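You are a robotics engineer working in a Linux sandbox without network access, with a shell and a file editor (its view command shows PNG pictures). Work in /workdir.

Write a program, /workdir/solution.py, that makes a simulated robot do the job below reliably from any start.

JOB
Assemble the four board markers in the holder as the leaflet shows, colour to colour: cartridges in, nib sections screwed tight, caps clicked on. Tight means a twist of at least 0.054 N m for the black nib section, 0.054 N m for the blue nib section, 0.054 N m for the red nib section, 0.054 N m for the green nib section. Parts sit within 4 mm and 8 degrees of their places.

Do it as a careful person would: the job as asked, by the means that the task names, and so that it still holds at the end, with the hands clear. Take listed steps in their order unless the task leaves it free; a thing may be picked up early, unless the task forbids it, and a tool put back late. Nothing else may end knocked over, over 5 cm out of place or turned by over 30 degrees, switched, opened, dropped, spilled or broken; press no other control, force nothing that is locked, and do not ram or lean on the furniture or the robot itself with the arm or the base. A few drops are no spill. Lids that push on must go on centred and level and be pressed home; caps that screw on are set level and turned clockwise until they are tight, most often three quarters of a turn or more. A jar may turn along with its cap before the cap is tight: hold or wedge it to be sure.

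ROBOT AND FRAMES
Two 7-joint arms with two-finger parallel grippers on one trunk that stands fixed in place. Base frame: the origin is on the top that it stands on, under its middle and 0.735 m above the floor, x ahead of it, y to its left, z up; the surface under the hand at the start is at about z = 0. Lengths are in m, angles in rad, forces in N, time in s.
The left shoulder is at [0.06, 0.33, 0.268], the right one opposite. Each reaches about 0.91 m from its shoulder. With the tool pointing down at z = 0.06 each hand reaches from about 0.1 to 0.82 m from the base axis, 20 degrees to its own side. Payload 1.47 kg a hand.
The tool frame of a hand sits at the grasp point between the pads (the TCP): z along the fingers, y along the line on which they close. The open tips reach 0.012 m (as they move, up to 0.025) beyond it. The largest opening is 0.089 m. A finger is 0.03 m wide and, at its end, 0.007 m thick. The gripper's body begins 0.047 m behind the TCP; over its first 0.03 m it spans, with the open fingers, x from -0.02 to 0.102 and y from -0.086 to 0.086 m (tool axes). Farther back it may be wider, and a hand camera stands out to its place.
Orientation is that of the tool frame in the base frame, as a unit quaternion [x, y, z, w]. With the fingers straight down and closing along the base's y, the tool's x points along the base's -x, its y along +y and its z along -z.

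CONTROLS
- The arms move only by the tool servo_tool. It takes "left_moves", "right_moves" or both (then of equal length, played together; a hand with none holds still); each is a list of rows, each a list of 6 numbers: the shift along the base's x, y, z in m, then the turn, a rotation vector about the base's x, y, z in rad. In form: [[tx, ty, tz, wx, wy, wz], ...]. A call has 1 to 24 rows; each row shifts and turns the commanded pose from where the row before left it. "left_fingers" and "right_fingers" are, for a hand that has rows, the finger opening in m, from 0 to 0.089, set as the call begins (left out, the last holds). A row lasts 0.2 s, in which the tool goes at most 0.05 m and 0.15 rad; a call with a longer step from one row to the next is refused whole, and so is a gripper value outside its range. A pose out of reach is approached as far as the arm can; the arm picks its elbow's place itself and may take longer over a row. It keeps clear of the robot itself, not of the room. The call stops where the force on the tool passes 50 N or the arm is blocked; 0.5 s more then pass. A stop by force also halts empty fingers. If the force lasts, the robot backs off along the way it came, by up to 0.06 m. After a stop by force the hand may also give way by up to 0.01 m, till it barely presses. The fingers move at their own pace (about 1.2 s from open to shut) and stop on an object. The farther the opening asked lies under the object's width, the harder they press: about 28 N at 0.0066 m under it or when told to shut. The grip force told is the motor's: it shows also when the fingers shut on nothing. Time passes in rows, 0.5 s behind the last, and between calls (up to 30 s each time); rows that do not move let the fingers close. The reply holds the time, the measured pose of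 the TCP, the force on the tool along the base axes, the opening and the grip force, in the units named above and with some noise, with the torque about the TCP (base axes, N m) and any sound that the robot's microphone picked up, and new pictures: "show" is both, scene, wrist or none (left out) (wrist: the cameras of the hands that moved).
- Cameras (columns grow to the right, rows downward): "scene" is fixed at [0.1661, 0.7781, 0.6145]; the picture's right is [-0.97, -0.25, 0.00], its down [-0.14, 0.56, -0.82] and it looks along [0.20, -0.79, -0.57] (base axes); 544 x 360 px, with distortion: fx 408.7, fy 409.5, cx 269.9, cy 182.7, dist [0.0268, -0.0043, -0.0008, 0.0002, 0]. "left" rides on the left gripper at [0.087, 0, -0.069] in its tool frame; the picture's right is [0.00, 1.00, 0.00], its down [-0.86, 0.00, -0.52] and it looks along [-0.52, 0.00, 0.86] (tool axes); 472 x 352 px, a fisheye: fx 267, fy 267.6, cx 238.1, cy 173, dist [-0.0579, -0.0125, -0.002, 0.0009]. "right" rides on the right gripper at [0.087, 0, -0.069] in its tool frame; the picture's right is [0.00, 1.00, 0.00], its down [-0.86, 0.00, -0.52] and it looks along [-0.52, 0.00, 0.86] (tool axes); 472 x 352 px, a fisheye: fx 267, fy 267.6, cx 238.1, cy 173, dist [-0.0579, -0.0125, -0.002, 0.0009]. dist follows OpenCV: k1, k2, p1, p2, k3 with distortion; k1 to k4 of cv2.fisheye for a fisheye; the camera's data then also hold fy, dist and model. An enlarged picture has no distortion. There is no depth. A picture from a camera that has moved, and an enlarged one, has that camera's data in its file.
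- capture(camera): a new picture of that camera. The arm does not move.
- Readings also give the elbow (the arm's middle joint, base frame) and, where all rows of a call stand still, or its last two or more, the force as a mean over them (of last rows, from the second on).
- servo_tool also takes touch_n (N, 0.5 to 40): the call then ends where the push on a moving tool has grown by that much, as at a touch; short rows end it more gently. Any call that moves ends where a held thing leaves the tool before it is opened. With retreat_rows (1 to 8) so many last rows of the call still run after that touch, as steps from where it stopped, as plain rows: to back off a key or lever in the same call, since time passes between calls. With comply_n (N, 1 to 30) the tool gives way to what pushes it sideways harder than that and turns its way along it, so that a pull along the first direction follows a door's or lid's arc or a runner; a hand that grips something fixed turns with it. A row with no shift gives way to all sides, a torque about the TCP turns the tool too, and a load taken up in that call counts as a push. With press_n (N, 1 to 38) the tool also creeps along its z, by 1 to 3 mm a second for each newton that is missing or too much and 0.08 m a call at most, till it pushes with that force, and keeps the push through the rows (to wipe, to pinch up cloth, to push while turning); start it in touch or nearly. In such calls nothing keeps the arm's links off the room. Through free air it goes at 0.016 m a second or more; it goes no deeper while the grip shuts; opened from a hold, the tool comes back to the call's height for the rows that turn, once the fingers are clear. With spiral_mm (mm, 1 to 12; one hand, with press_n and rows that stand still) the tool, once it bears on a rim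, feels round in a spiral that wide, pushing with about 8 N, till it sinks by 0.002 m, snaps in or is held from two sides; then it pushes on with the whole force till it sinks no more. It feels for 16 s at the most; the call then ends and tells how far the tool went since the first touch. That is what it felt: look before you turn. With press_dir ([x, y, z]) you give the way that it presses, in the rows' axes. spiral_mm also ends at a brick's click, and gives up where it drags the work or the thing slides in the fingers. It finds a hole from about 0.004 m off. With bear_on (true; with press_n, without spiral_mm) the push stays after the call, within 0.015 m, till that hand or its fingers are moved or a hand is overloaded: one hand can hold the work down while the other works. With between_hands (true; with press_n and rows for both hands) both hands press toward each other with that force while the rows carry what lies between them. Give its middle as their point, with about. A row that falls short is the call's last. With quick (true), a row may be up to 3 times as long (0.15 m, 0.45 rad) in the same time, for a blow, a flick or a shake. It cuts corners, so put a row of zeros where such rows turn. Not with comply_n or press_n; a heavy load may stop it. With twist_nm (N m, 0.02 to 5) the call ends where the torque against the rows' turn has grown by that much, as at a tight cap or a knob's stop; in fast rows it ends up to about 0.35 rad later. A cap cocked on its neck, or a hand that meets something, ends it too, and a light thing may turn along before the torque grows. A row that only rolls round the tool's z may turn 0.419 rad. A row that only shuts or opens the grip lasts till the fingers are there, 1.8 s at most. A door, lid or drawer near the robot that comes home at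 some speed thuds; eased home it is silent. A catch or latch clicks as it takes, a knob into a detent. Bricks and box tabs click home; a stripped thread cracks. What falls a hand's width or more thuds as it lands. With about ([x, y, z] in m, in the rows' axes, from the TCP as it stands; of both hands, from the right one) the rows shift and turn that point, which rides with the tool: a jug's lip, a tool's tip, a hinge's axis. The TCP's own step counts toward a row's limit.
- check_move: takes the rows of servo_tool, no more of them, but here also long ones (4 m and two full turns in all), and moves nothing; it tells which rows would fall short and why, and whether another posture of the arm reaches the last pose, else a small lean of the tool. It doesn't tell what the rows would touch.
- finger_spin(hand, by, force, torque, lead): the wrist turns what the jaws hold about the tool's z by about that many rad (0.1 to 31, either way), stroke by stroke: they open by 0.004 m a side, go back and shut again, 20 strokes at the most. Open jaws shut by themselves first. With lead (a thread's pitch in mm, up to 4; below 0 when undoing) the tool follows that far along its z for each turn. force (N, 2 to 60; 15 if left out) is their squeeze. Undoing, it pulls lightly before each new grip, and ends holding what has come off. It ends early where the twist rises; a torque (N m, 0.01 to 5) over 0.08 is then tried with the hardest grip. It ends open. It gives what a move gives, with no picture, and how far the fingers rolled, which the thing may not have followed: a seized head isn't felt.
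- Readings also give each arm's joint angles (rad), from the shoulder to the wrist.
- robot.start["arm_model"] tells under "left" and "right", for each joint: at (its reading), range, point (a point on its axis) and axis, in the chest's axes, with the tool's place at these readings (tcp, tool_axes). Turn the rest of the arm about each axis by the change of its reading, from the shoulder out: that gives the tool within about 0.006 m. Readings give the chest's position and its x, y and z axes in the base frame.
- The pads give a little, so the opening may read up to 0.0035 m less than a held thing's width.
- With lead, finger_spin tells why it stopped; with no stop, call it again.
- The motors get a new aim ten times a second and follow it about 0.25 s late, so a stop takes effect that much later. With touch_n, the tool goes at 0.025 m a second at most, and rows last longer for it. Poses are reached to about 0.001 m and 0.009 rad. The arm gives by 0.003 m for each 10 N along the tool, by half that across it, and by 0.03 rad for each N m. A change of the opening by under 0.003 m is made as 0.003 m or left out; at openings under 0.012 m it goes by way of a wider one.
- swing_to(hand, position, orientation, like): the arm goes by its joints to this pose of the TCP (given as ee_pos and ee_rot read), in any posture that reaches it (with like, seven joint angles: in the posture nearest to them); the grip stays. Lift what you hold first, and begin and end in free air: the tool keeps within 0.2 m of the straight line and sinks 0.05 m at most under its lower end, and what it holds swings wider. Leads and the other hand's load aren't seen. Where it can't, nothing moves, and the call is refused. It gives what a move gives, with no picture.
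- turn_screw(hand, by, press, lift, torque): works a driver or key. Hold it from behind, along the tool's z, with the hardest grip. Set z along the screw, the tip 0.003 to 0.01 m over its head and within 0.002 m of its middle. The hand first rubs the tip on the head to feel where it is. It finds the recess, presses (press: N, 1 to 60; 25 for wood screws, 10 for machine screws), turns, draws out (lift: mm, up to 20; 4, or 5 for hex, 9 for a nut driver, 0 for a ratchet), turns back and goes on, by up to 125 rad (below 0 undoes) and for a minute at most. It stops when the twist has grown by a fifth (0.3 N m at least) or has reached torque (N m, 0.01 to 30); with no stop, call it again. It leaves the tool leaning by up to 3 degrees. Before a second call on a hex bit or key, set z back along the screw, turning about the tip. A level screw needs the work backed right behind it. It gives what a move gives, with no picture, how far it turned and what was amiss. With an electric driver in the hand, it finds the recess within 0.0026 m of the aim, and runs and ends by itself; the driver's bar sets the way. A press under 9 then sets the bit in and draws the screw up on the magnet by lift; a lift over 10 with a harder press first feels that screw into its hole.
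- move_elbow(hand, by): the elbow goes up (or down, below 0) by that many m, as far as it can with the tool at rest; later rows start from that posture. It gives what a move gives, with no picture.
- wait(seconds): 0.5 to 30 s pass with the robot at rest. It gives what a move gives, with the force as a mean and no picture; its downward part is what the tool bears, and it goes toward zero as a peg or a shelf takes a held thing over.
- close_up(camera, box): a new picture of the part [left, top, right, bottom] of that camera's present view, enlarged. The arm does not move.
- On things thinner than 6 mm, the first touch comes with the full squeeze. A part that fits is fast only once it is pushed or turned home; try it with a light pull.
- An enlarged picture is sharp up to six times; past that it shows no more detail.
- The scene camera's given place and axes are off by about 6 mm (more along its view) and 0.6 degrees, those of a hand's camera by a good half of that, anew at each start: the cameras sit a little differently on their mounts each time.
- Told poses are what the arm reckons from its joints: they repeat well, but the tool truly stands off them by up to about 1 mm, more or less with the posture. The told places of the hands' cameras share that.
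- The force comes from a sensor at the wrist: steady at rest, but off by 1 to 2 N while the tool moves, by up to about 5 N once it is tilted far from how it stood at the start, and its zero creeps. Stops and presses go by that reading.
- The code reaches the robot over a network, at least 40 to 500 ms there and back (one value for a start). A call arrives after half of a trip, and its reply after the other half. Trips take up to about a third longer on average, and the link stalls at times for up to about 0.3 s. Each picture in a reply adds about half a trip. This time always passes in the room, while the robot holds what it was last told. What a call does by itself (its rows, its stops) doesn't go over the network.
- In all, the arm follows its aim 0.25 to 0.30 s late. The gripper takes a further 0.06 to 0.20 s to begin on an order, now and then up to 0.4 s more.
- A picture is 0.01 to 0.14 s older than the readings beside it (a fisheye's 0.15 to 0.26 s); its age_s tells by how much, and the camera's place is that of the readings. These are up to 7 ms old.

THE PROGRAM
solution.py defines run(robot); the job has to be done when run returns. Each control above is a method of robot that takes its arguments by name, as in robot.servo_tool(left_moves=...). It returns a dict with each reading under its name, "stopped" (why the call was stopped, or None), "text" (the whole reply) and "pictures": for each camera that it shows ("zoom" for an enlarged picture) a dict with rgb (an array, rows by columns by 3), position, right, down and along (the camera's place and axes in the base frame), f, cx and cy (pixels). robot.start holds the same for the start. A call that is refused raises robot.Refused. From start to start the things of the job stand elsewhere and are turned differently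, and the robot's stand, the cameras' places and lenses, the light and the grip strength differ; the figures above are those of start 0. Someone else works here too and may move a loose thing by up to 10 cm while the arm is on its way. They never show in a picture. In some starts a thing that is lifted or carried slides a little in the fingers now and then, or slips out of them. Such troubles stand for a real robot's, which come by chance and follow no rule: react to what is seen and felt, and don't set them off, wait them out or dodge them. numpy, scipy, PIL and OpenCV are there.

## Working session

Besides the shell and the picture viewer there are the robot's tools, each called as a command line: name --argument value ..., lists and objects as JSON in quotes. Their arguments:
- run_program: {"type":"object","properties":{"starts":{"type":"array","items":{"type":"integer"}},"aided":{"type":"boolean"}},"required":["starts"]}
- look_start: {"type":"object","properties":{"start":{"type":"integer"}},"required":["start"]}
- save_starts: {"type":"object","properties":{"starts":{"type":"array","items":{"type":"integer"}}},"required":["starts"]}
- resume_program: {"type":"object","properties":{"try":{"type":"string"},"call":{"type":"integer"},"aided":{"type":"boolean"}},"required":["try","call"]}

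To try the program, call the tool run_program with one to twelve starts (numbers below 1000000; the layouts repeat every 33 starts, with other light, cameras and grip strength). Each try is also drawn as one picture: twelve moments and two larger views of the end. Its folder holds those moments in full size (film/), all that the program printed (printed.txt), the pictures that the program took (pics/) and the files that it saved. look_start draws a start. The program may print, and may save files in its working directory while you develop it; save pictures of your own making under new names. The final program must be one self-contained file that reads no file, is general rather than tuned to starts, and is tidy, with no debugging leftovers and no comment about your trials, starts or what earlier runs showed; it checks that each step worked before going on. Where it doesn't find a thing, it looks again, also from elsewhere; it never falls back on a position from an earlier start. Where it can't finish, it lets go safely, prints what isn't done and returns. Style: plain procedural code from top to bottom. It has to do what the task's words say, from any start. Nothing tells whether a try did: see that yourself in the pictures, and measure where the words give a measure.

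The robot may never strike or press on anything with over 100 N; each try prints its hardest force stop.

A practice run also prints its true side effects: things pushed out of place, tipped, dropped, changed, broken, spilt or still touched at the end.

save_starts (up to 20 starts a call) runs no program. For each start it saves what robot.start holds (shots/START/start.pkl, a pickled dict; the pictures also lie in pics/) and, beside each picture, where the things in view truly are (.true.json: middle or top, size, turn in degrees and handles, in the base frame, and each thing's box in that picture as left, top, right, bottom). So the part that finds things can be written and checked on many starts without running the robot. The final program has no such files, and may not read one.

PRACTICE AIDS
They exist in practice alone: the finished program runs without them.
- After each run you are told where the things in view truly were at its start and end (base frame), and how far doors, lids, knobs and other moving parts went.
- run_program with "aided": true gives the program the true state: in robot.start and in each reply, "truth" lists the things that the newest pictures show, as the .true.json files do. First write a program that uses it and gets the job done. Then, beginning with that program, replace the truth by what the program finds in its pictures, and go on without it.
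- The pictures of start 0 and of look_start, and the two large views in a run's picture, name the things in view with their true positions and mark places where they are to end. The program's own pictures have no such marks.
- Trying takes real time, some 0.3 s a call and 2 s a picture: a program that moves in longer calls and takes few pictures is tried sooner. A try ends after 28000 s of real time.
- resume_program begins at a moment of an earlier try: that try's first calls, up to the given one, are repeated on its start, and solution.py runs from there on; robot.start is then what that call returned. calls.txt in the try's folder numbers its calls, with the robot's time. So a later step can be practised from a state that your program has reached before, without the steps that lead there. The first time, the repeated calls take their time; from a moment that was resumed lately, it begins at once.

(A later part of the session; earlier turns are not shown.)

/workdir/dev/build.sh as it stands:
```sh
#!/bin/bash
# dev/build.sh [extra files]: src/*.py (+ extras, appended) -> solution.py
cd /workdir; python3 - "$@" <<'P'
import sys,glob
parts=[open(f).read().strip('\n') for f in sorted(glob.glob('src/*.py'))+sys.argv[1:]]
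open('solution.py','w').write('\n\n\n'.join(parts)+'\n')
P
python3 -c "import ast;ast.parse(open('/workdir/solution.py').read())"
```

```bash
cd /workdir; sed -n 14,55p src/20_shapes.py; cat > solution.py <<'P'
import numpy as np
def run(robot):
    def cap():
        r = robot.capture(camera='scene')
        print([(t['name'], t['centre'], t.get('tilt')) for t in r['truth'] if 'red' in t['name'] or 'blue marker' in t['name']])
    cap()
    for f in (9, 18, 26, 30, 30, 36, 36, 27, 18, 9, 1):
        r = robot.servo_tool(left_moves=[[0] * 6] * 4, press_n=f)
        print(f, r['left_ee_pos'], r['left_ft_force'], r['stopped'], [l for l in r['text'].split('\n') if 'heard' in l])
        if f == 36: cap()
    robot.servo_tool(left_moves=[[0, 0, .02, 0, 0, 0]] * 3)
    cap()
P
grep -h "snap" runs/04[5-9]_start*/printed.txt | head -3; for d in runs/049_start*; do [ -f $d/log.txt ] && grep -c snap $d/log.txt; done; grep -h snap runs/049_start*/log.txt | sed 's/ q\[[^]]*\]//' | cut -c1-150
```

```text
# grip: the stretch of the axis that the pads hold.
# seat: the height of its base over the holder's foot when it is let go. entry: how far above that it first meets
#     what it goes into or onto. home: how far below that it ends.
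SHAPES = {
    'barrel': dict(body=[(0, 0.093, 0.0098)],
                   edges=dict(colour=[('side', 0.026, 0.044, 0.0098, 0.0098, 4), ('band', 0.060, 0.0096)],
                              pale=[('side', 0.062, 0.085, 0.0098, 0.0098, 4), ('head', 0.093, 0.0084),
                                    ('dot', 0.0925, 0.0064)]),
                   held=dict(colour=[('band', 0.060, 0.0096)], pale=[('head', 0.093, 0.0084), ('dot', 0.0925, 0.0064)],
                             contrast=[('side', 0.002, 0.044, 0.0098, 0.0098, 6)] + [('foot', 0, 0.0098)] * 2),
                   seated=dict(colour=[('side', 0.026, 0.044, 0.0098, 0.0098, 4), ('band', 0.060, 0.0096)],
                               pale=[('dot', 0.0925, 0.0064)],
                               contrast=[('side', 0.062, 0.085, 0.0098, 0.0098, 3), ('head', 0.093, 0.0084)]),
                   rest=0.0098, dip=0, hue=0.06, spot=0.036, grip=(0.052, 0.085),
                   seat=0.006, entry=0.026, home=0),
    'cartridge': dict(body=[(0, 0.103, 0.0058)],
                      edges=dict(colour=[('side', 0.025, 0.08, 0.0058, 0.0058, 6), ('band', 0.081, 0.0058)],
                                 pale=[('side', 0.084, 0.103, 0.0058, 0.0058, 2), ('head', 0.103, 0.0058),
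                                       ('dot', 0.103, 0.0027)]),
                      held=dict(colour=[('band', 0.081, 0.0058)],
                                contrast=[('side', 0.002, 0.075, 0.0058, 0.0058, 6), ('head', 0.103, 0.0058)]
                                + [('foot', 0, 0.0058)] * 2),
                      seated=dict(pale=[('dot', 0.103, 0.0027)]),
                      rest=0.0058, dip=0, hue=0.081, spot=0.062, grip=(0.069, 0.103),
                      seat=0.035, entry=0.064, home=0.025),
    'nib': dict(body=[(0, 0.0182, 0.0098), (0.0182, 0.031, 0.0083), (0.031, 0.046, 0.005)],
                edges=dict(colour=[('side', 0, 0.0182, 0.0098, 0.0098, 4), ('foot', 0, 0.0098)] + NIB_POINT),
                held=dict(contrast=[('foot', 0, 0.0097), ('head', 0.046, 0.001)] + NIB_POINT),
                rest=0.0122, dip=0.14, hue=0.038, spot=0.014, grip=(0.001, 0.018),
                seat=0.097, entry=0.016, home=0.006),
    'cap': dict(body=[(0, 0.038, 0.0108)],
                edges=dict(colour=[('side', 0, 0.036, 0.0108, 0.0101, 8), ('foot', 0, 0.0108),
                                   ('head', 0.0375, 0.0096)]),
                held=dict(contrast=[('side', 0, 0.036, 0.0108, 0.0101, 3), ('dot', 0, 0.0088)]
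                          + [('foot', 0, 0.0108), ('head', 0.0375, 0.0096)] * 2),
                rest=0.0108, dip=0.02, hue=0.038, spot=0.019, grip=(0.002, 0.036),
                seat=0.111, entry=0.026, home=0.002),
}
HOLDER_HALF = np.array([0.105, 0.032, 0.016])
HOLE_PLACES = (-0.075, -0.025, 0.025, 0.075)
TAG_PLACE = -0.022
BOARD_HALF = np.array([0.17, 0.26, 0.004])
4
4
4
4
4
4
4
1200 2428.3 servo_tool left 4x(-1.6 0.7 0.0)[0. 0. 0.] {'press_n': 18.0} -> (301.1 188.8 178.9) F[-1.9, 1.4, 18.5] T-0.02 w0.0  ['heard: snap']
1266 2553.2 servo_tool left 4x(-1.0 0.5 0.0)[0. 0. 0.] {'press_n': 18.0} -> (309.2 138.8 179.1) F[-2.0, 1.2, 17.8] T-0.01 w0.0  ['heard: snap']
1338 2687.8 servo_tool left 4x(-1.5 1.3 0.0)[0. 0. 0.] {'press_n': 18.0} -> (317.7 88.7 179.1) F[-2.3, 0.8, 18.0] T-0.01 w0.0  ['heard: snap']
1401 2806.3 servo_tool left 4x(0.4 0.3 0.0)[0. 0. 0.] {'press_n': 9.75} -> (325.3 39.2 179.4) F[-2.4, 0.7, 9.7] T-0.01 w0.0  ['heard: snap']
1191 2259.0 servo_tool left 4x(-1.0 2.2 0.0)[0. 0. 0.] {'press_n': 18.0} -> (252.4 32.6 178.5) F[-0.7, -0.5, 17.4] T0.01 w0.0  ['heard: snap']
1259 2369.8 servo_tool left 4x(-0.3 0.6 0.0)[0. 0. 0.] {'press_n': 9.6} -> (252.4 83.6 178.8) F[-0.6, -0.5, 8.2] T0.02 w0.0  ['heard: snap']
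1518 2881.1 servo_tool left 4x(-0.9 1.0 0.0)[0. 0. 0.] {'press_n': 18.0} -> (255.8 132.6 178.4) F[-1.0, -1.1, 18.5] T0.01 w0.0  ['heard: snap']
1584 2992.9 servo_tool left 6x(-0.4 -0.6 -11.4)[ 0. -0. -0.] {'touch_n': 2} -> (256.1 184.2 180.2) F[-0.1, -0.4, 1.7] T0.01 w0.0 stopped in row 6 (lef
1223 2279.1 servo_tool left 4x(-1.2 1.1 0.0)[0. 0. 0.] {'press_n': 18.0} -> (384.4 -125.9 178.8) F[0.0, 0.8, 16.9] T0.0 w0.0  ['heard: snap']
1294 2391.4 servo_tool left 4x(-1.1 1.4 0.0)[0. 0. 0.] {'press_n': 18.0} -> (334.4 -122.5 178.9) F[-0.4, 0.4, 17.3] T-0.01 w0.0  ['heard: snap']
1667 3140.1 servo_tool left 4x(-1.0 1.2 0.0)[0. 0. 0.] {'press_n': 18.0} -> (285.2 -119.5 178.8) F[-1.0, 0.4, 17.3] T0.02 w0.0  ['heard: snap']
1779 3339.0 servo_tool left 4x(-1.1 1.5 0.0)[0. 0. 0.] {'press_n': 18.0} -> (234.7 -115.1 178.9) F[-1.4, 0.4, 18.2] T0.01 w0.0  ['heard: snap']
1170 2115.9 servo_tool left 4x(-1.8 0.6 0.0)[0. 0. 0.] {'press_n': 18.0} -> (420.8 231.2 179.1) F[0.3, -0.6, 18.2] T-0.03 w0.0  ['heard: snap']
1230 2211.8 servo_tool left 4x(-0.8 0.2 0.0)[0. 0. 0.] {'press_n': 9.75} -> (415.3 180.9 179.4) F[0.7, 0.1, 9.2] T-0.04 w0.0  ['heard: snap']
1301 2329.1 servo_tool left 4x(-0.6 0.5 0.0)[0. 0. 0.] {'press_n': 9.6} -> (411.6 130.3 179.4) F[0.2, -0.2, 9.1] T-0.04 w0.0  ['heard: snap']
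1388 2474.4 servo_tool left 4x(-1.9 1.1 0.0)[0. 0. 0.] {'press_n': 18.0} -> (406.8 80.4 179.1) F[0.2, 0.3, 17.5] T-0.04 w0.0  ['heard: snap']
1210 2505.8 servo_tool left 4x(-2.1 -0.6 0.0)[0. 0. 0.] {'press_n': 11.966666666666669} -> (356.4 471.0 179.3) F[0.2, -0.9, 12.3] T0.0 w0.0  ['heard: 
1418 2942.1 servo_tool left 4x(-0.9 0.0 0.0)[0. 0. 0.] {'press_n': 11.733333333333333} -> (352.5 420.1 179.2) F[-0.6, -1.2, 12.1] T0.0 w0.0  ['heard: 
1488 3063.7 servo_tool left 4x(-0.4 -0.4 0.0)[0. 0. 0.] {'press_n': 11.866666666666665} -> (347.3 369.7 179.3) F[-0.3, -0.5, 11.0] T0.0 w0.0  ['heard:
1574 3214.8 servo_tool left 4x(-1.8 0.0 0.0)[0. 0. 0.] {'press_n': 11.7} -> (344.3 319.3 179.4) F[-0.4, -0.2, 11.2] T0.01 w0.0  ['heard: snap']
1333 2534.4 servo_tool left 4x(-1.1 0.2 0.0)[0. 0. 0.] {'press_n': 9.4} -> (296.3 195.2 179.6) F[-2.1, 0.2, 8.3] T0.01 w0.0  ['heard: snap']
1405 2660.3 servo_tool left 4x(-0.8 0.2 0.0)[0. 0. 0.] {'press_n': 18.0} -> (324.4 153.0 179.1) F[-2.8, -0.8, 17.2] T0.02 w0.0  ['heard: snap']
1470 2773.1 servo_tool left 4x(-0.1 0.6 0.0)[0. 0. 0.] {'press_n': 9.299999999999999} -> (350.0 110.7 179.6) F[-2.7, -0.8, 8.3] T0.0 w0.0  ['heard: sn
1538 2888.7 servo_tool left 4x(-1.6 1.0 0.0)[0. 0. 0.] {'press_n': 18.0} -> (376.4 67.9 179.1) F[-2.3, -0.5, 17.4] T0.01 w0.0  ['heard: snap']
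1216 2467.9 servo_tool left 4x(-0.7 0.7 0.0)[0. 0. 0.] {'press_n': 11.9} -> (370.3 148.2 179.5) F[-0.7, -0.6, 10.7] T0.0 w0.0  ['heard: snap']
1285 2599.1 servo_tool left 4x(-0.5 0.0 0.0)[0. 0. 0.] {'press_n': 9.1} -> (370.3 96.6 179.4) F[-0.6, -0.3, 7.7] T-0.01 w0.0  ['heard: snap']
1353 2735.3 servo_tool left 7x(-0.5 -0.4 -12.0)[-0.  0. -0.] {'touch_n': 2} -> (369.3 47.5 181.3) F[-0.7, -0.8, -0.1] T0.0 w0.0 stopped in row 7 (left
1420 2865.8 servo_tool left 4x(0.1 0.4 0.0)[0. 0. 0.] {'press_n': 9.049999999999999} -> (370.8 -3.8 179.7) F[-1.0, -0.8, 8.7] T-0.01 w0.0  ['heard: sn
```

resume_program --try "049_start88" --call 1360 --aided true

```text
start 88: the program ran to its end; ended at 2764 s after 16 calls; force stops 0; side effects: none; picture: runs/050_start88/film.png
truly, at the start (base frame, m): marker holder middle [0.367, 0.075, 0.024], turned -90.0 degrees; black barrel middle [0.487, 0.215, 0.055], turned -90.0 degrees; black ink cartridge middle [0.487, 0.015, 0.06], turned -90.0 degrees; blue barrel middle [0.487, 0.315, 0.055], turned -90.0 degrees; blue ink cartridge middle [0.487, -0.085, 0.06], turned -90.0 degrees; red barrel middle [0.487, 0.165, 0.055], turned -90.0 degrees; red ink cartridge middle [0.487, 0.065, 0.06], turned -90.0 degrees; green barrel middle [0.487, 0.265, 0.055], turned -90.0 degrees; green ink cartridge middle [0.487, -0.035, 0.06], turned -90.0 degrees; black nib section middle [0.264, 0.059, 0.017], turned 72.0 degrees; black marker cap middle [0.164, -0.021, 0.011], turned -124.0 degrees; blue nib section middle [0.508, 0.36, 0.017], turned 73.0 degrees; blue marker cap middle [0.332, 0.263, 0.019], turned -162.0 degrees; red nib section middle [0.17, 0.159, 0.009], turned -161.0 degrees; red marker cap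 middle [0.279, -0.113, 0.019], turned 42.0 degrees; green nib section middle [0.444, 0.138, 0.017], turned 17.0 degrees
truly, at the end (base frame, m): marker holder middle [0.369, 0.074, 0.024], turned -90.0 degrees; black barrel middle [0.369, 0.149, 0.061], turned 55.0 degrees; black ink cartridge middle [0.368, 0.148, 0.07], turned 54.0 degrees; blue barrel middle [0.369, 0.099, 0.061], turned 128.0 degrees; blue ink cartridge middle [0.369, 0.098, 0.07], turned 82.0 degrees; red barrel middle [0.369, 0.049, 0.061], turned -31.0 degrees; red ink cartridge middle [0.369, 0.049, 0.07], turned 29.0 degrees; green barrel middle [0.369, -0.002, 0.061], turned 38.0 degrees; green ink cartridge middle [0.369, -0.002, 0.07], turned 99.0 degrees; black nib section middle [0.369, 0.149, 0.122], turned -155.0 degrees; black marker cap middle [0.369, 0.149, 0.136], turned 67.0 degrees; blue nib section middle [0.369, 0.099, 0.122], turned 38.0 degrees; blue marker cap middle [0.369, 0.099, 0.136], turned 0.0 degrees; red nib section middle [0.369, 0.049, 0.122], turned -132.0 degrees; red marker cap middle [0.369, 0.049, 0.136], turned 152.0 degrees; green nib section middle [0.369, -0.002, 0.122], turned 8.0 degrees
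[('red barrel', [0.368, 0.049, 0.061], 0), ('red ink cartridge', [0.368, 0.049, 0.07], 0), ('blue marker cap', [0.369, 0.099, 0.136], 0), ('red nib section', [0.368, 0.049, 0.122], 0), ('red marker cap', [0.368, 0.049, 0.136], 0)]
9 [0.369, 0.048, 0.1828] [-0.4, -0.8, -0.7] None []
18 [0.3724, 0.0454, 0.1793] [-1.3, -0.3, 16.4] None []
26 [0.3735, 0.0433, 0.1793] [-2.0, -0.6, 26.1] None []
30 [0.3747, 0.0425, 0.1792] [-2.2, -0.8, 30.4] None []
30 [0.3744, 0.0426, 0.1792] [-1.7, -0.9, 28.8] None []
36 [0.3758, 0.0413, 0.1789] [-2.3, -1.2, 36.6] None []
[('red barrel', [0.37, 0.047, 0.06], 5), ('red ink cartridge', [0.371, 0.046, 0.069], 5), ('blue marker cap', [0.369, 0.099, 0.136], 0), ('red nib section', [0.374, 0.043, 0.122], 5), ('red marker cap', [0.374, 0.043, 0.136], 5)]
36 [0.376, 0.041, 0.1789] [-2.3, -0.9, 36.5] None []
[('red barrel', [0.37, 0.047, 0.06], 5), ('red ink cartridge', [0.371, 0.046, 0.069], 5), ('blue marker cap', [0.369, 0.099, 0.136], 0), ('red nib section', [0.374, 0.043, 0.122], 5), ('red marker cap', [0.375, 0.042, 0.136], 5)]
27 [0.3741, 0.0426, 0.1792] [-1.2, -0.5, 27.6] None []
18 [0.3728, 0.0452, 0.1791] [-1.1, -0.7, 18.5] None []
9 [0.3709, 0.0466, 0.1794] [-0.5, -0.8, 9.0] None []
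1 [0.3697, 0.0483, 0.18] [-0.2, -0.5, 1.9] None []
[('red barrel', [0.369, 0.049, 0.061], 0), ('red ink cartridge', [0.369, 0.049, 0.07], 0), ('blue marker cap', [0.369, 0.099, 0.136], 0), ('red nib section', [0.369, 0.049, 0.122], 0), ('red marker cap', [0.369, 0.049, 0.136], 0)]
```

run_program --starts '[1010,200,203,223,228]' --aided true

```text
start 1010: the program ran to its end; ended at 2302 s after 1536 calls; force stops 0; side effects: none; picture: runs/051_start1010/film.png
truly, at the start (base frame, m): marker holder middle [0.367, 0.075, 0.024], turned -90.0 degrees; black barrel middle [0.487, 0.215, 0.055], turned -90.0 degrees; black ink cartridge middle [0.487, 0.015, 0.06], turned -90.0 degrees; blue barrel middle [0.487, 0.315, 0.055], turned -90.0 degrees; blue ink cartridge middle [0.487, -0.085, 0.06], turned -90.0 degrees; red barrel middle [0.487, 0.165, 0.055], turned -90.0 degrees; red ink cartridge middle [0.487, 0.065, 0.06], turned -90.0 degrees; green barrel middle [0.487, 0.265, 0.055], turned -90.0 degrees; green ink cartridge middle [0.487, -0.035, 0.06], turned -90.0 degrees; black nib section middle [0.438, 0.147, 0.017], turned -53.0 degrees; black marker cap middle [0.36, -0.112, 0.019], turned 120.0 degrees; blue nib section middle [0.29, -0.046, 0.017], turned -133.0 degrees; blue marker cap middle [0.206, -0.07, 0.019], turned 158.0 degrees; red nib section middle [0.231, 0.145, 0.017], turned 162.0 degrees; red marker cap middle [0.174, 0.265, 0.011], turned -117.0 degrees; green nib section middle [0.409, 0.237, 0.017], turned -145.0 degrees
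truly, at the end (base frame, m): marker holder middle [0.368, 0.074, 0.024], turned -90.0 degrees; black barrel middle [0.369, 0.149, 0.061], turned 82.0 degrees; black ink cartridge middle [0.369, 0.149, 0.07], turned 52.0 degrees; blue barrel middle [0.369, 0.099, 0.061], turned 130.0 degrees; blue ink cartridge middle [0.368, 0.099, 0.07], turned 83.0 degrees; red barrel middle [0.369, 0.049, 0.061], turned -12.0 degrees; red ink cartridge middle [0.368, 0.048, 0.07], turned 108.0 degrees; green barrel middle [0.369, -0.002, 0.061], turned -75.0 degrees; green ink cartridge middle [0.369, -0.002, 0.07], turned -15.0 degrees; black nib section middle [0.369, 0.149, 0.122], turned -157.0 degrees; black marker cap middle [0.369, 0.149, 0.136], turned 32.0 degrees; blue nib section middle [0.369, 0.099, 0.122], turned 9.0 degrees; blue marker cap middle [0.369, 0.099, 0.136], turned -152.0 degrees; red nib section middle [0.369, 0.049, 0.122], turned 4.0 degrees; red marker cap middle [0.369, 0.049, 0.136], turned 116.0 degrees; green nib section middle [0.369, -0.002, 0.122], turned -120.0 degrees
All four markers are assembled.

start 200: the program ran to its end; ended at 2916 s after 1756 calls; force stops 0; side effects: none; picture: runs/051_start200/film.png
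truly, at the start (base frame, m): marker holder middle [0.157, 0.059, 0.016], turned -91.0 degrees; black barrel middle [0.487, 0.215, 0.055], turned -90.0 degrees; black ink cartridge middle [0.487, 0.015, 0.06], turned -90.0 degrees; blue barrel middle [0.487, 0.315, 0.055], turned -90.0 degrees; blue ink cartridge middle [0.487, -0.085, 0.06], turned -90.0 degrees; red barrel middle [0.487, 0.165, 0.055], turned -90.0 degrees; red ink cartridge middle [0.487, 0.065, 0.06], turned -90.0 degrees; green barrel middle [0.487, 0.265, 0.055], turned -90.0 degrees; green ink cartridge middle [0.487, -0.035, 0.06], turned -90.0 degrees; black nib section middle [0.148, -0.112, 0.009], turned 9.0 degrees; black marker cap middle [0.452, -0.082, 0.019], turned 167.0 degrees; blue nib section middle [0.388, 0.091, 0.017], turned -157.0 degrees; blue marker cap middle [0.449, 0.051, 0.019], turned -85.0 degrees; red nib section middle [0.354, 0.25, 0.017], turned 40.0 degrees; red marker cap middle [0.552, -0.111, 0.015], turned 59.0 degrees; green nib section middle [0.391, 0.308, 0.017], turned 72.0 degrees
truly, at the end (base frame, m): marker holder middle [0.157, 0.059, 0.016], turned -91.0 degrees; black barrel middle [0.159, 0.134, 0.053], turned 4.0 degrees; black ink cartridge middle [0.159, 0.134, 0.062], turned 62.0 degrees; blue barrel middle [0.158, 0.084, 0.053], turned -52.0 degrees; blue ink cartridge middle [0.158, 0.084, 0.062], turned -172.0 degrees; red barrel middle [0.157, 0.033, 0.053], turned 103.0 degrees; red ink cartridge middle [0.158, 0.033, 0.062], turned 133.0 degrees; green barrel middle [0.155, -0.016, 0.053], turned 4.0 degrees; green ink cartridge middle [0.155, -0.016, 0.062], turned 33.0 degrees; black nib section middle [0.159, 0.134,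 0.114], turned 154.0 degrees; black marker cap middle [0.159, 0.134, 0.128], turned 10.0 degrees; blue nib section middle [0.158, 0.084, 0.114], turned -171.0 degrees; blue marker cap middle [0.158, 0.084, 0.128], turned 15.0 degrees; red nib section middle [0.157, 0.033, 0.114], turned -78.0 degrees; red marker cap middle [0.157, 0.033, 0.128], turned -45.0 degrees; green nib section middle [0.155, -0.016, 0.114], turned 153.0 degrees
All four markers are assembled.

start 203: the program ran to its end; ended at 2346 s after 1419 calls; force stops 0; side effects: none; picture: runs/051_start203/film.png
truly, at the start (base frame, m): marker holder middle [0.332, 0.475, 0.024], turned -23.0 degrees; black barrel middle [0.487, 0.515, 0.055], turned -90.0 degrees; black ink cartridge middle [0.487, 0.315, 0.06], turned -90.0 degrees; blue barrel middle [0.487, 0.615, 0.055], turned -90.0 degrees; blue ink cartridge middle [0.487, 0.215, 0.06], turned -90.0 degrees; red barrel middle [0.487, 0.465, 0.055], turned -90.0 degrees; red ink cartridge middle [0.487, 0.365, 0.06], turned -90.0 degrees; green barrel middle [0.487, 0.565, 0.055], turned -90.0 degrees; green ink cartridge middle [0.487, 0.265, 0.06], turned -90.0 degrees; black nib section middle [0.293, 0.296, 0.017], turned -84.0 degrees; black marker cap middle [0.345, 0.325, 0.019], turned -142.0 degrees; blue nib section middle [0.072, 0.61, 0.009], turned 100.0 degrees; blue marker cap middle [0.36, 0.636, 0.019], turned -176.0 degrees; red nib section middle [0.419, 0.609, 0.017], turned 101.0 degrees; red marker cap middle [0.421, 0.211, 0.019], turned 94.0 degrees; green nib section middle [0.165, 0.465, 0.009], turned -141.0 degrees
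truly, at the end (base frame, m): marker holder middle [0.333, 0.476, 0.024], turned -24.0 degrees; black barrel middle [0.265, 0.506, 0.061], turned -160.0 degrees; black ink cartridge middle [0.266, 0.507, 0.07], turned 111.0 degrees; blue barrel middle [0.311, 0.486, 0.061], turned 47.0 degrees; blue ink cartridge middle [0.311, 0.486, 0.07], turned 93.0 degrees; red barrel middle [0.356, 0.466, 0.061], turned 27.0 degrees; red ink cartridge middle [0.357, 0.466, 0.07], turned 118.0 degrees; green barrel middle [0.402, 0.446, 0.061], turned 67.0 degrees; green ink cartridge middle [0.403, 0.447, 0.07], turned 83.0 degrees; black nib section middle [0.265, 0.506, 0.122], turned -115.0 degrees; black marker cap middle [0.265, 0.506, 0.136], turned 133.0 degrees; blue nib section middle [0.311, 0.486, 0.122], turned -161.0 degrees; blue marker cap middle [0.311, 0.486, 0.136], turned -148.0 degrees; red nib section middle [0.356, 0.466, 0.122], turned -137.0 degrees; red marker cap middle [0.356, 0.466, 0.136], turned 88.0 degrees; green nib section middle [0.402, 0.446, 0.122], turned -75.0 degrees
All four markers are assembled.

start 223: the program ran to its end; ended at 2259 s after 1444 calls; force stops 0; side effects: none; picture: runs/051_start223/film.png
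truly, at the start (base frame, m): marker holder middle [0.396, 0.301, 0.024], turned 103.0 degrees; black barrel middle [0.487, 0.515, 0.055], turned -90.0 degrees; black ink cartridge middle [0.487, 0.315, 0.06], turned -90.0 degrees; blue barrel middle [0.487, 0.615, 0.055], turned -90.0 degrees; blue ink cartridge middle [0.487, 0.215, 0.06], turned -90.0 degrees; red barrel middle [0.487, 0.465, 0.055], turned -90.0 degrees; red ink cartridge middle [0.487, 0.365, 0.06], turned -90.0 degrees; green barrel middle [0.487, 0.565, 0.055], turned -90.0 degrees; green ink cartridge middle [0.487, 0.265, 0.06], turned -90.0 degrees; black nib section middle [0.15, 0.526, 0.009], turned 87.0 degrees; black marker cap middle [0.28, 0.401, 0.019], turned -91.0 degrees; blue nib section middle [0.506, 0.422, 0.017], turned -110.0 degrees; blue marker cap middle [0.217, 0.501, 0.019], turned -114.0 degrees; red nib section middle [0.255, 0.502, 0.017], turned 149.0 degrees; red marker cap middle [0.316, 0.52, 0.019], turned 10.0 degrees; green nib section middle [0.161, 0.675, 0.009], turned 67.0 degrees
truly, at the end (base frame, m): marker holder middle [0.398, 0.301, 0.024], turned 103.0 degrees; black barrel middle [0.414, 0.228, 0.061], turned 26.0 degrees; black ink cartridge middle [0.414, 0.228, 0.07], turned 15.0 degrees; blue barrel middle [0.403, 0.276, 0.061], turned -92.0 degrees; blue ink cartridge middle [0.404, 0.276, 0.07], turned -49.0 degrees; red barrel middle [0.393, 0.325, 0.061], turned 25.0 degrees; green barrel middle [0.382, 0.374, 0.061], turned -2.0 degrees; green ink cartridge middle [0.382, 0.374, 0.07], turned 42.0 degrees; black nib section middle [0.414, 0.228, 0.122], turned 69.0 degrees; black marker cap middle [0.414, 0.228, 0.136], turned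 -149.0 degrees; blue nib section middle [0.403, 0.276, 0.122], turned 45.0 degrees; blue marker cap middle [0.403, 0.276, 0.136], turned 17.0 degrees; red nib section middle [0.393, 0.325, 0.122], turned -154.0 degrees; red marker cap middle [0.393, 0.325, 0.136], turned 9.0 degrees; green nib section middle [0.382, 0.374, 0.122], turned -174.0 degrees; green marker cap middle [0.382, 0.374, 0.136], turned 49.0 degrees
All four markers are assembled.

start 228: the program ran to its end; ended at 2207 s after 1517 calls; force stops 0; side effects: none; picture: runs/051_start228/film.png
truly, at the start (base frame, m): marker holder middle [0.263, 0.399, 0.024], turned 72.0 degrees; black barrel middle [0.487, 0.515, 0.055], turned -90.0 degrees; black ink cartridge middle [0.487, 0.315, 0.06], turned -90.0 degrees; blue barrel middle [0.487, 0.615, 0.055], turned -90.0 degrees; blue ink cartridge middle [0.487, 0.215, 0.06], turned -90.0 degrees; red barrel middle [0.487, 0.465, 0.055], turned -90.0 degrees; red ink cartridge middle [0.487, 0.365, 0.06], turned -90.0 degrees; green barrel middle [0.487, 0.565, 0.055], turned -90.0 degrees; green ink cartridge middle [0.487, 0.265, 0.06], turned -90.0 degrees; black nib section middle [0.158, 0.473, 0.009], turned -87.0 degrees; black marker cap middle [0.365, 0.367, 0.019], turned 131.0 degrees; blue nib section middle [0.299, 0.581, 0.017], turned 56.0 degrees; blue marker cap middle [0.218, 0.604, 0.019], turned 158.0 degrees; red nib section middle [0.145, 0.635, 0.009], turned -130.0 degrees; red marker cap middle [0.435, 0.303, 0.019], turned -123.0 degrees; green nib section middle [0.413, 0.518, 0.017], turned 63.0 degrees
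truly, at the end (base frame, m): marker holder middle [0.264, 0.399, 0.024], turned 72.0 degrees; black barrel middle [0.241, 0.328, 0.061], turned 91.0 degrees; black ink cartridge middle [0.241, 0.328, 0.07], turned 135.0 degrees; blue barrel middle [0.257, 0.375, 0.061], turned -62.0 degrees; blue ink cartridge middle [0.257, 0.375, 0.07], turned 43.0 degrees; red barrel middle [0.272, 0.423, 0.061], turned 48.0 degrees; red ink cartridge middle [0.273, 0.423, 0.07], turned 137.0 degrees; green barrel middle [0.288, 0.47, 0.061], turned 165.0 degrees; green ink cartridge middle [0.288, 0.47, 0.07], turned 58.0 degrees; black nib section middle [0.241, 0.328, 0.122], turned -44.0 degrees; black marker cap middle [0.241, 0.328, 0.136], turned -17.0 degrees; blue nib section middle [0.257, 0.375, 0.122], turned 163.0 degrees; blue marker cap middle [0.257, 0.375, 0.136], turned -16.0 degrees; red nib section middle [0.272, 0.423, 0.122], turned 135.0 degrees; red marker cap middle [0.272, 0.423, 0.136], turned -42.0 degrees; green nib section middle [0.288, 0.47, 0.122], turned 135.0 degrees
All four markers are assembled.
```

```bash
cd /workdir; grep -h "rss\|real\| arm \|holder 0" runs/051_start*/trace.txt | cut -c1-170; N=10 python3 dev/odd.py runs/051_start* | cut -c1-200
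```

```text
136  arm left 12 views rms 0.46 turn (-10.0 -6.9 2.6) zeros (5.0 2.6 -0.5 -2.5 -5.5 3.3 -0.3)
136  arm right 5 views rms 0.31 turn (-3.4 0.6 -3.5) zeros (-1.2 -0.1 0.5 0.3 0.7 0.4 -0.4)
136  holder 0.93 (0.3 -0.5 -0.0)
235 stock True holder 0.9281237933218621 missing [] [0.66, 0.59, 0.56, 0.53, 0.52, 0.51, 0.5, 0.49, 0.92, 0.95, 0.96, 0.95, 0.92, 0.86, 0.8, 0.85]
256  target holder 0.76 (-0.3 0.2 0.0)
284  target holder 0.72 (0.0 0.1 0.0)
311  target holder 0.84 (-0.3 0.1 0.0)
336  target holder 0.76 (-0.6 0.0 0.0)
1536 rss 322
1536 real 1391 sim 2302.1
128  arm left 9 views rms 0.38 turn (-5.5 -1.6 3.8) zeros (-1.7 -2.2 2.3 -1.2 2.6 -2.9 -0.4)
128  arm right 5 views rms 0.22 turn (-0.9 1.0 1.7) zeros (-2.0 -0.5 -0.3 0.8 0.8 -0.4 0.2)
128  holder 0.88 (0.3 -0.3 0.3)
218 stock True holder 0.8825717614290565 missing [] [0.65, 0.62, 0.59, 0.53, 0.53, 0.51, 0.5, 0.48, 0.94, 0.96, 0.96, 0.94, 0.89, 0.89, 0.92, 0.61]
242  target holder 0.77 (-0.2 -0.2 0.0)
273  target holder 0.68 (0.0 -0.5 0.0)
304  target holder 0.66 (-0.4 -0.5 0.0)
334  target holder 0.53 (-0.2 -0.7 0.0)
352   find_holder 0.73
1756 rss 320
1756 real 1637 sim 2915.5
124  arm left 12 views rms 0.59 turn (-5.4 -1.3 3.2) zeros (-1.3 0.6 0.9 -2.3 1.3 1.7 -0.4)
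124  arm right 5 views rms 0.19 turn (-3.6 0.5 4.0) zeros (-0.2 -0.8 -0.6 1.2 1.1 -0.5 0.4)
124  holder 0.93 (0.8 0.3 0.2)
212 stock True holder 0.9301683926448335 missing [] [0.69, 0.62, 0.6, 0.58, 0.57, 0.56, 0.53, 0.49, 0.96, 0.96, 0.95, 0.96, 0.85, 0.85, 0.91, 0.93]
234  target holder 0.68 (-0.5 0.0 0.0)
260  target holder 0.67 (-0.3 0.1 0.0)
286  target holder 0.86 (-0.2 0.4 0.0)
311  target holder 0.82 (-0.3 0.0 0.0)
796  target holder 0.28 (-0.3 0.1 0.0)
1419 rss 302
1419 real 1375 sim 2345.6
124  arm left 9 views rms 0.32 turn (-2.0 1.5 1.1) zeros (-0.5 1.0 1.1 0.1 -2.0 1.6 -0.1)
124  arm right 5 views rms 0.31 turn (-3.5 1.1 -2.8) zeros (0.6 -1.0 -0.6 1.2 2.5 -1.5 -0.3)
124  holder 0.91 (-0.1 0.3 -0.2)
221 stock True holder 0.9138842285730023 missing [] [0.67, 0.62, 0.61, 0.6, 0.53, 0.51, 0.49, 0.46, 0.96, 0.95, 0.91, 0.89, 0.86, 0.96, 0.85, 0.79]
240  target holder 0.68 (-0.2 0.0 0.0)
266  target holder 0.53 (0.2 0.0 0.0)
291  target holder 0.50 (-0.3 0.5 0.0)
319  target holder 0.48 (-0.3 0.5 0.0)
1444 rss 283
1444 real 1391 sim 2259.0
129  arm left 11 views rms 0.45 turn (0.7 -4.3 4.3) zeros (-2.1 -0.8 0.1 -1.7 0.2 0.3 -0.4)
129  arm right 5 views rms 0.23 turn (1.5 -1.9 2.6) zeros (0.6 -1.7 -0.6 1.2 -0.7 -1.5 0.3)
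129  holder 0.87 (0.8 0.1 -0.3)
221 stock True holder 0.8705000064601709 missing [] [0.63, 0.6, 0.57, 0.55, 0.54, 0.53, 0.5, 0.48, 0.95, 0.95, 0.96, 0.95, 0.95, 0.91, 0.9, 0.8]
245  target holder 0.80 (-0.3 0.0 0.0)
275  target holder 0.80 (-0.7 -0.3 0.0)
303  target holder 0.84 (-0.4 0.0 0.0)
333  target holder 0.76 (-0.3 -0.0 0.0)
1517 rss 296
1517 real 1404 sim 2207.1
runs/051_start1010 1536 real 1391 sim 2302.1 spirals 2 | All four markers are assembled.
  -- cap red
  1369 REFUSED swing_to left [-0.9, -0.65, 0.92, 2.53, -1.76, -0.37, -0.58] it found no way there; nothing moved
runs/051_start200 1756 real 1637 sim 2915.5 spirals 3 | All four markers are assembled.
  -- barrel green
  334 in hand 0.64/0.20 FIT (-1.0 -0.0 -2.6) turn 0.001 true-nom(tool)(-0.7 -1.0 -2.4) tilt1
  341 LOOK_FOR_HOLDER (157.3 58.7 32.3)
  -- cap black
  1304 see 0.69 moved (-0.9 -1.2 -0.0) err(-0.2 -2.5 -0.6) tilt90
  1366 in hand 0.71/0.19 nom (-0.1 -0.0 -2.2) turn 0.056 true-nom(tool)(0.1 -0.5 -1.8) tilt3
  -- cap red
  1471 DRAG right b-130 open+0 roll0.2 grip0.7 cost4.4 (-1.9 -24.9 0.0)
  1519 DRAG right b-130 open+0 roll0.2 grip0.7 cost4.4 (-1.2 -25.0 0.0)
  1528 see 0.69 moved (-1.9 0.8 0.0) err(-2.1 1.2 1.3) tilt106
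runs/051_start203 1419 real 1375 sim 2345.6 spirals 2 | All four markers are assembled.
  -- cap blue
  1189 TAKE gone
runs/051_start223 1444 real 1391 sim 2259.0 spirals 0 | All four markers are assembled.

runs/051_start228 1517 real 1404 sim 2207.1 spirals 4 | All four markers are assembled.
  -- barrel blue
  259 see 0.47 moved (1.7 -0.9 -0.0) err(3.0 -0.3 -0.5) tilt0
  275 in hand 0.64/0.55 nom (0.6 -0.2 -1.9) turn 0.004 true-nom(tool)(1.7 -0.5 -1.8) tilt0
```

```bash
cd /workdir; dev/build.sh; cp solution.py dev/final_052.py; rm -rf dev/src_052; cp -r src dev/src_052; awk 'length>120' solution.py | wc -l; wc -l solution.py; python3 -m pyflakes solution.py 2>&1 | head; grep -n "truth\|open(" solution.py | head
```

```text
0
1990 solution.py
python3.13: No module named pyflakes
```

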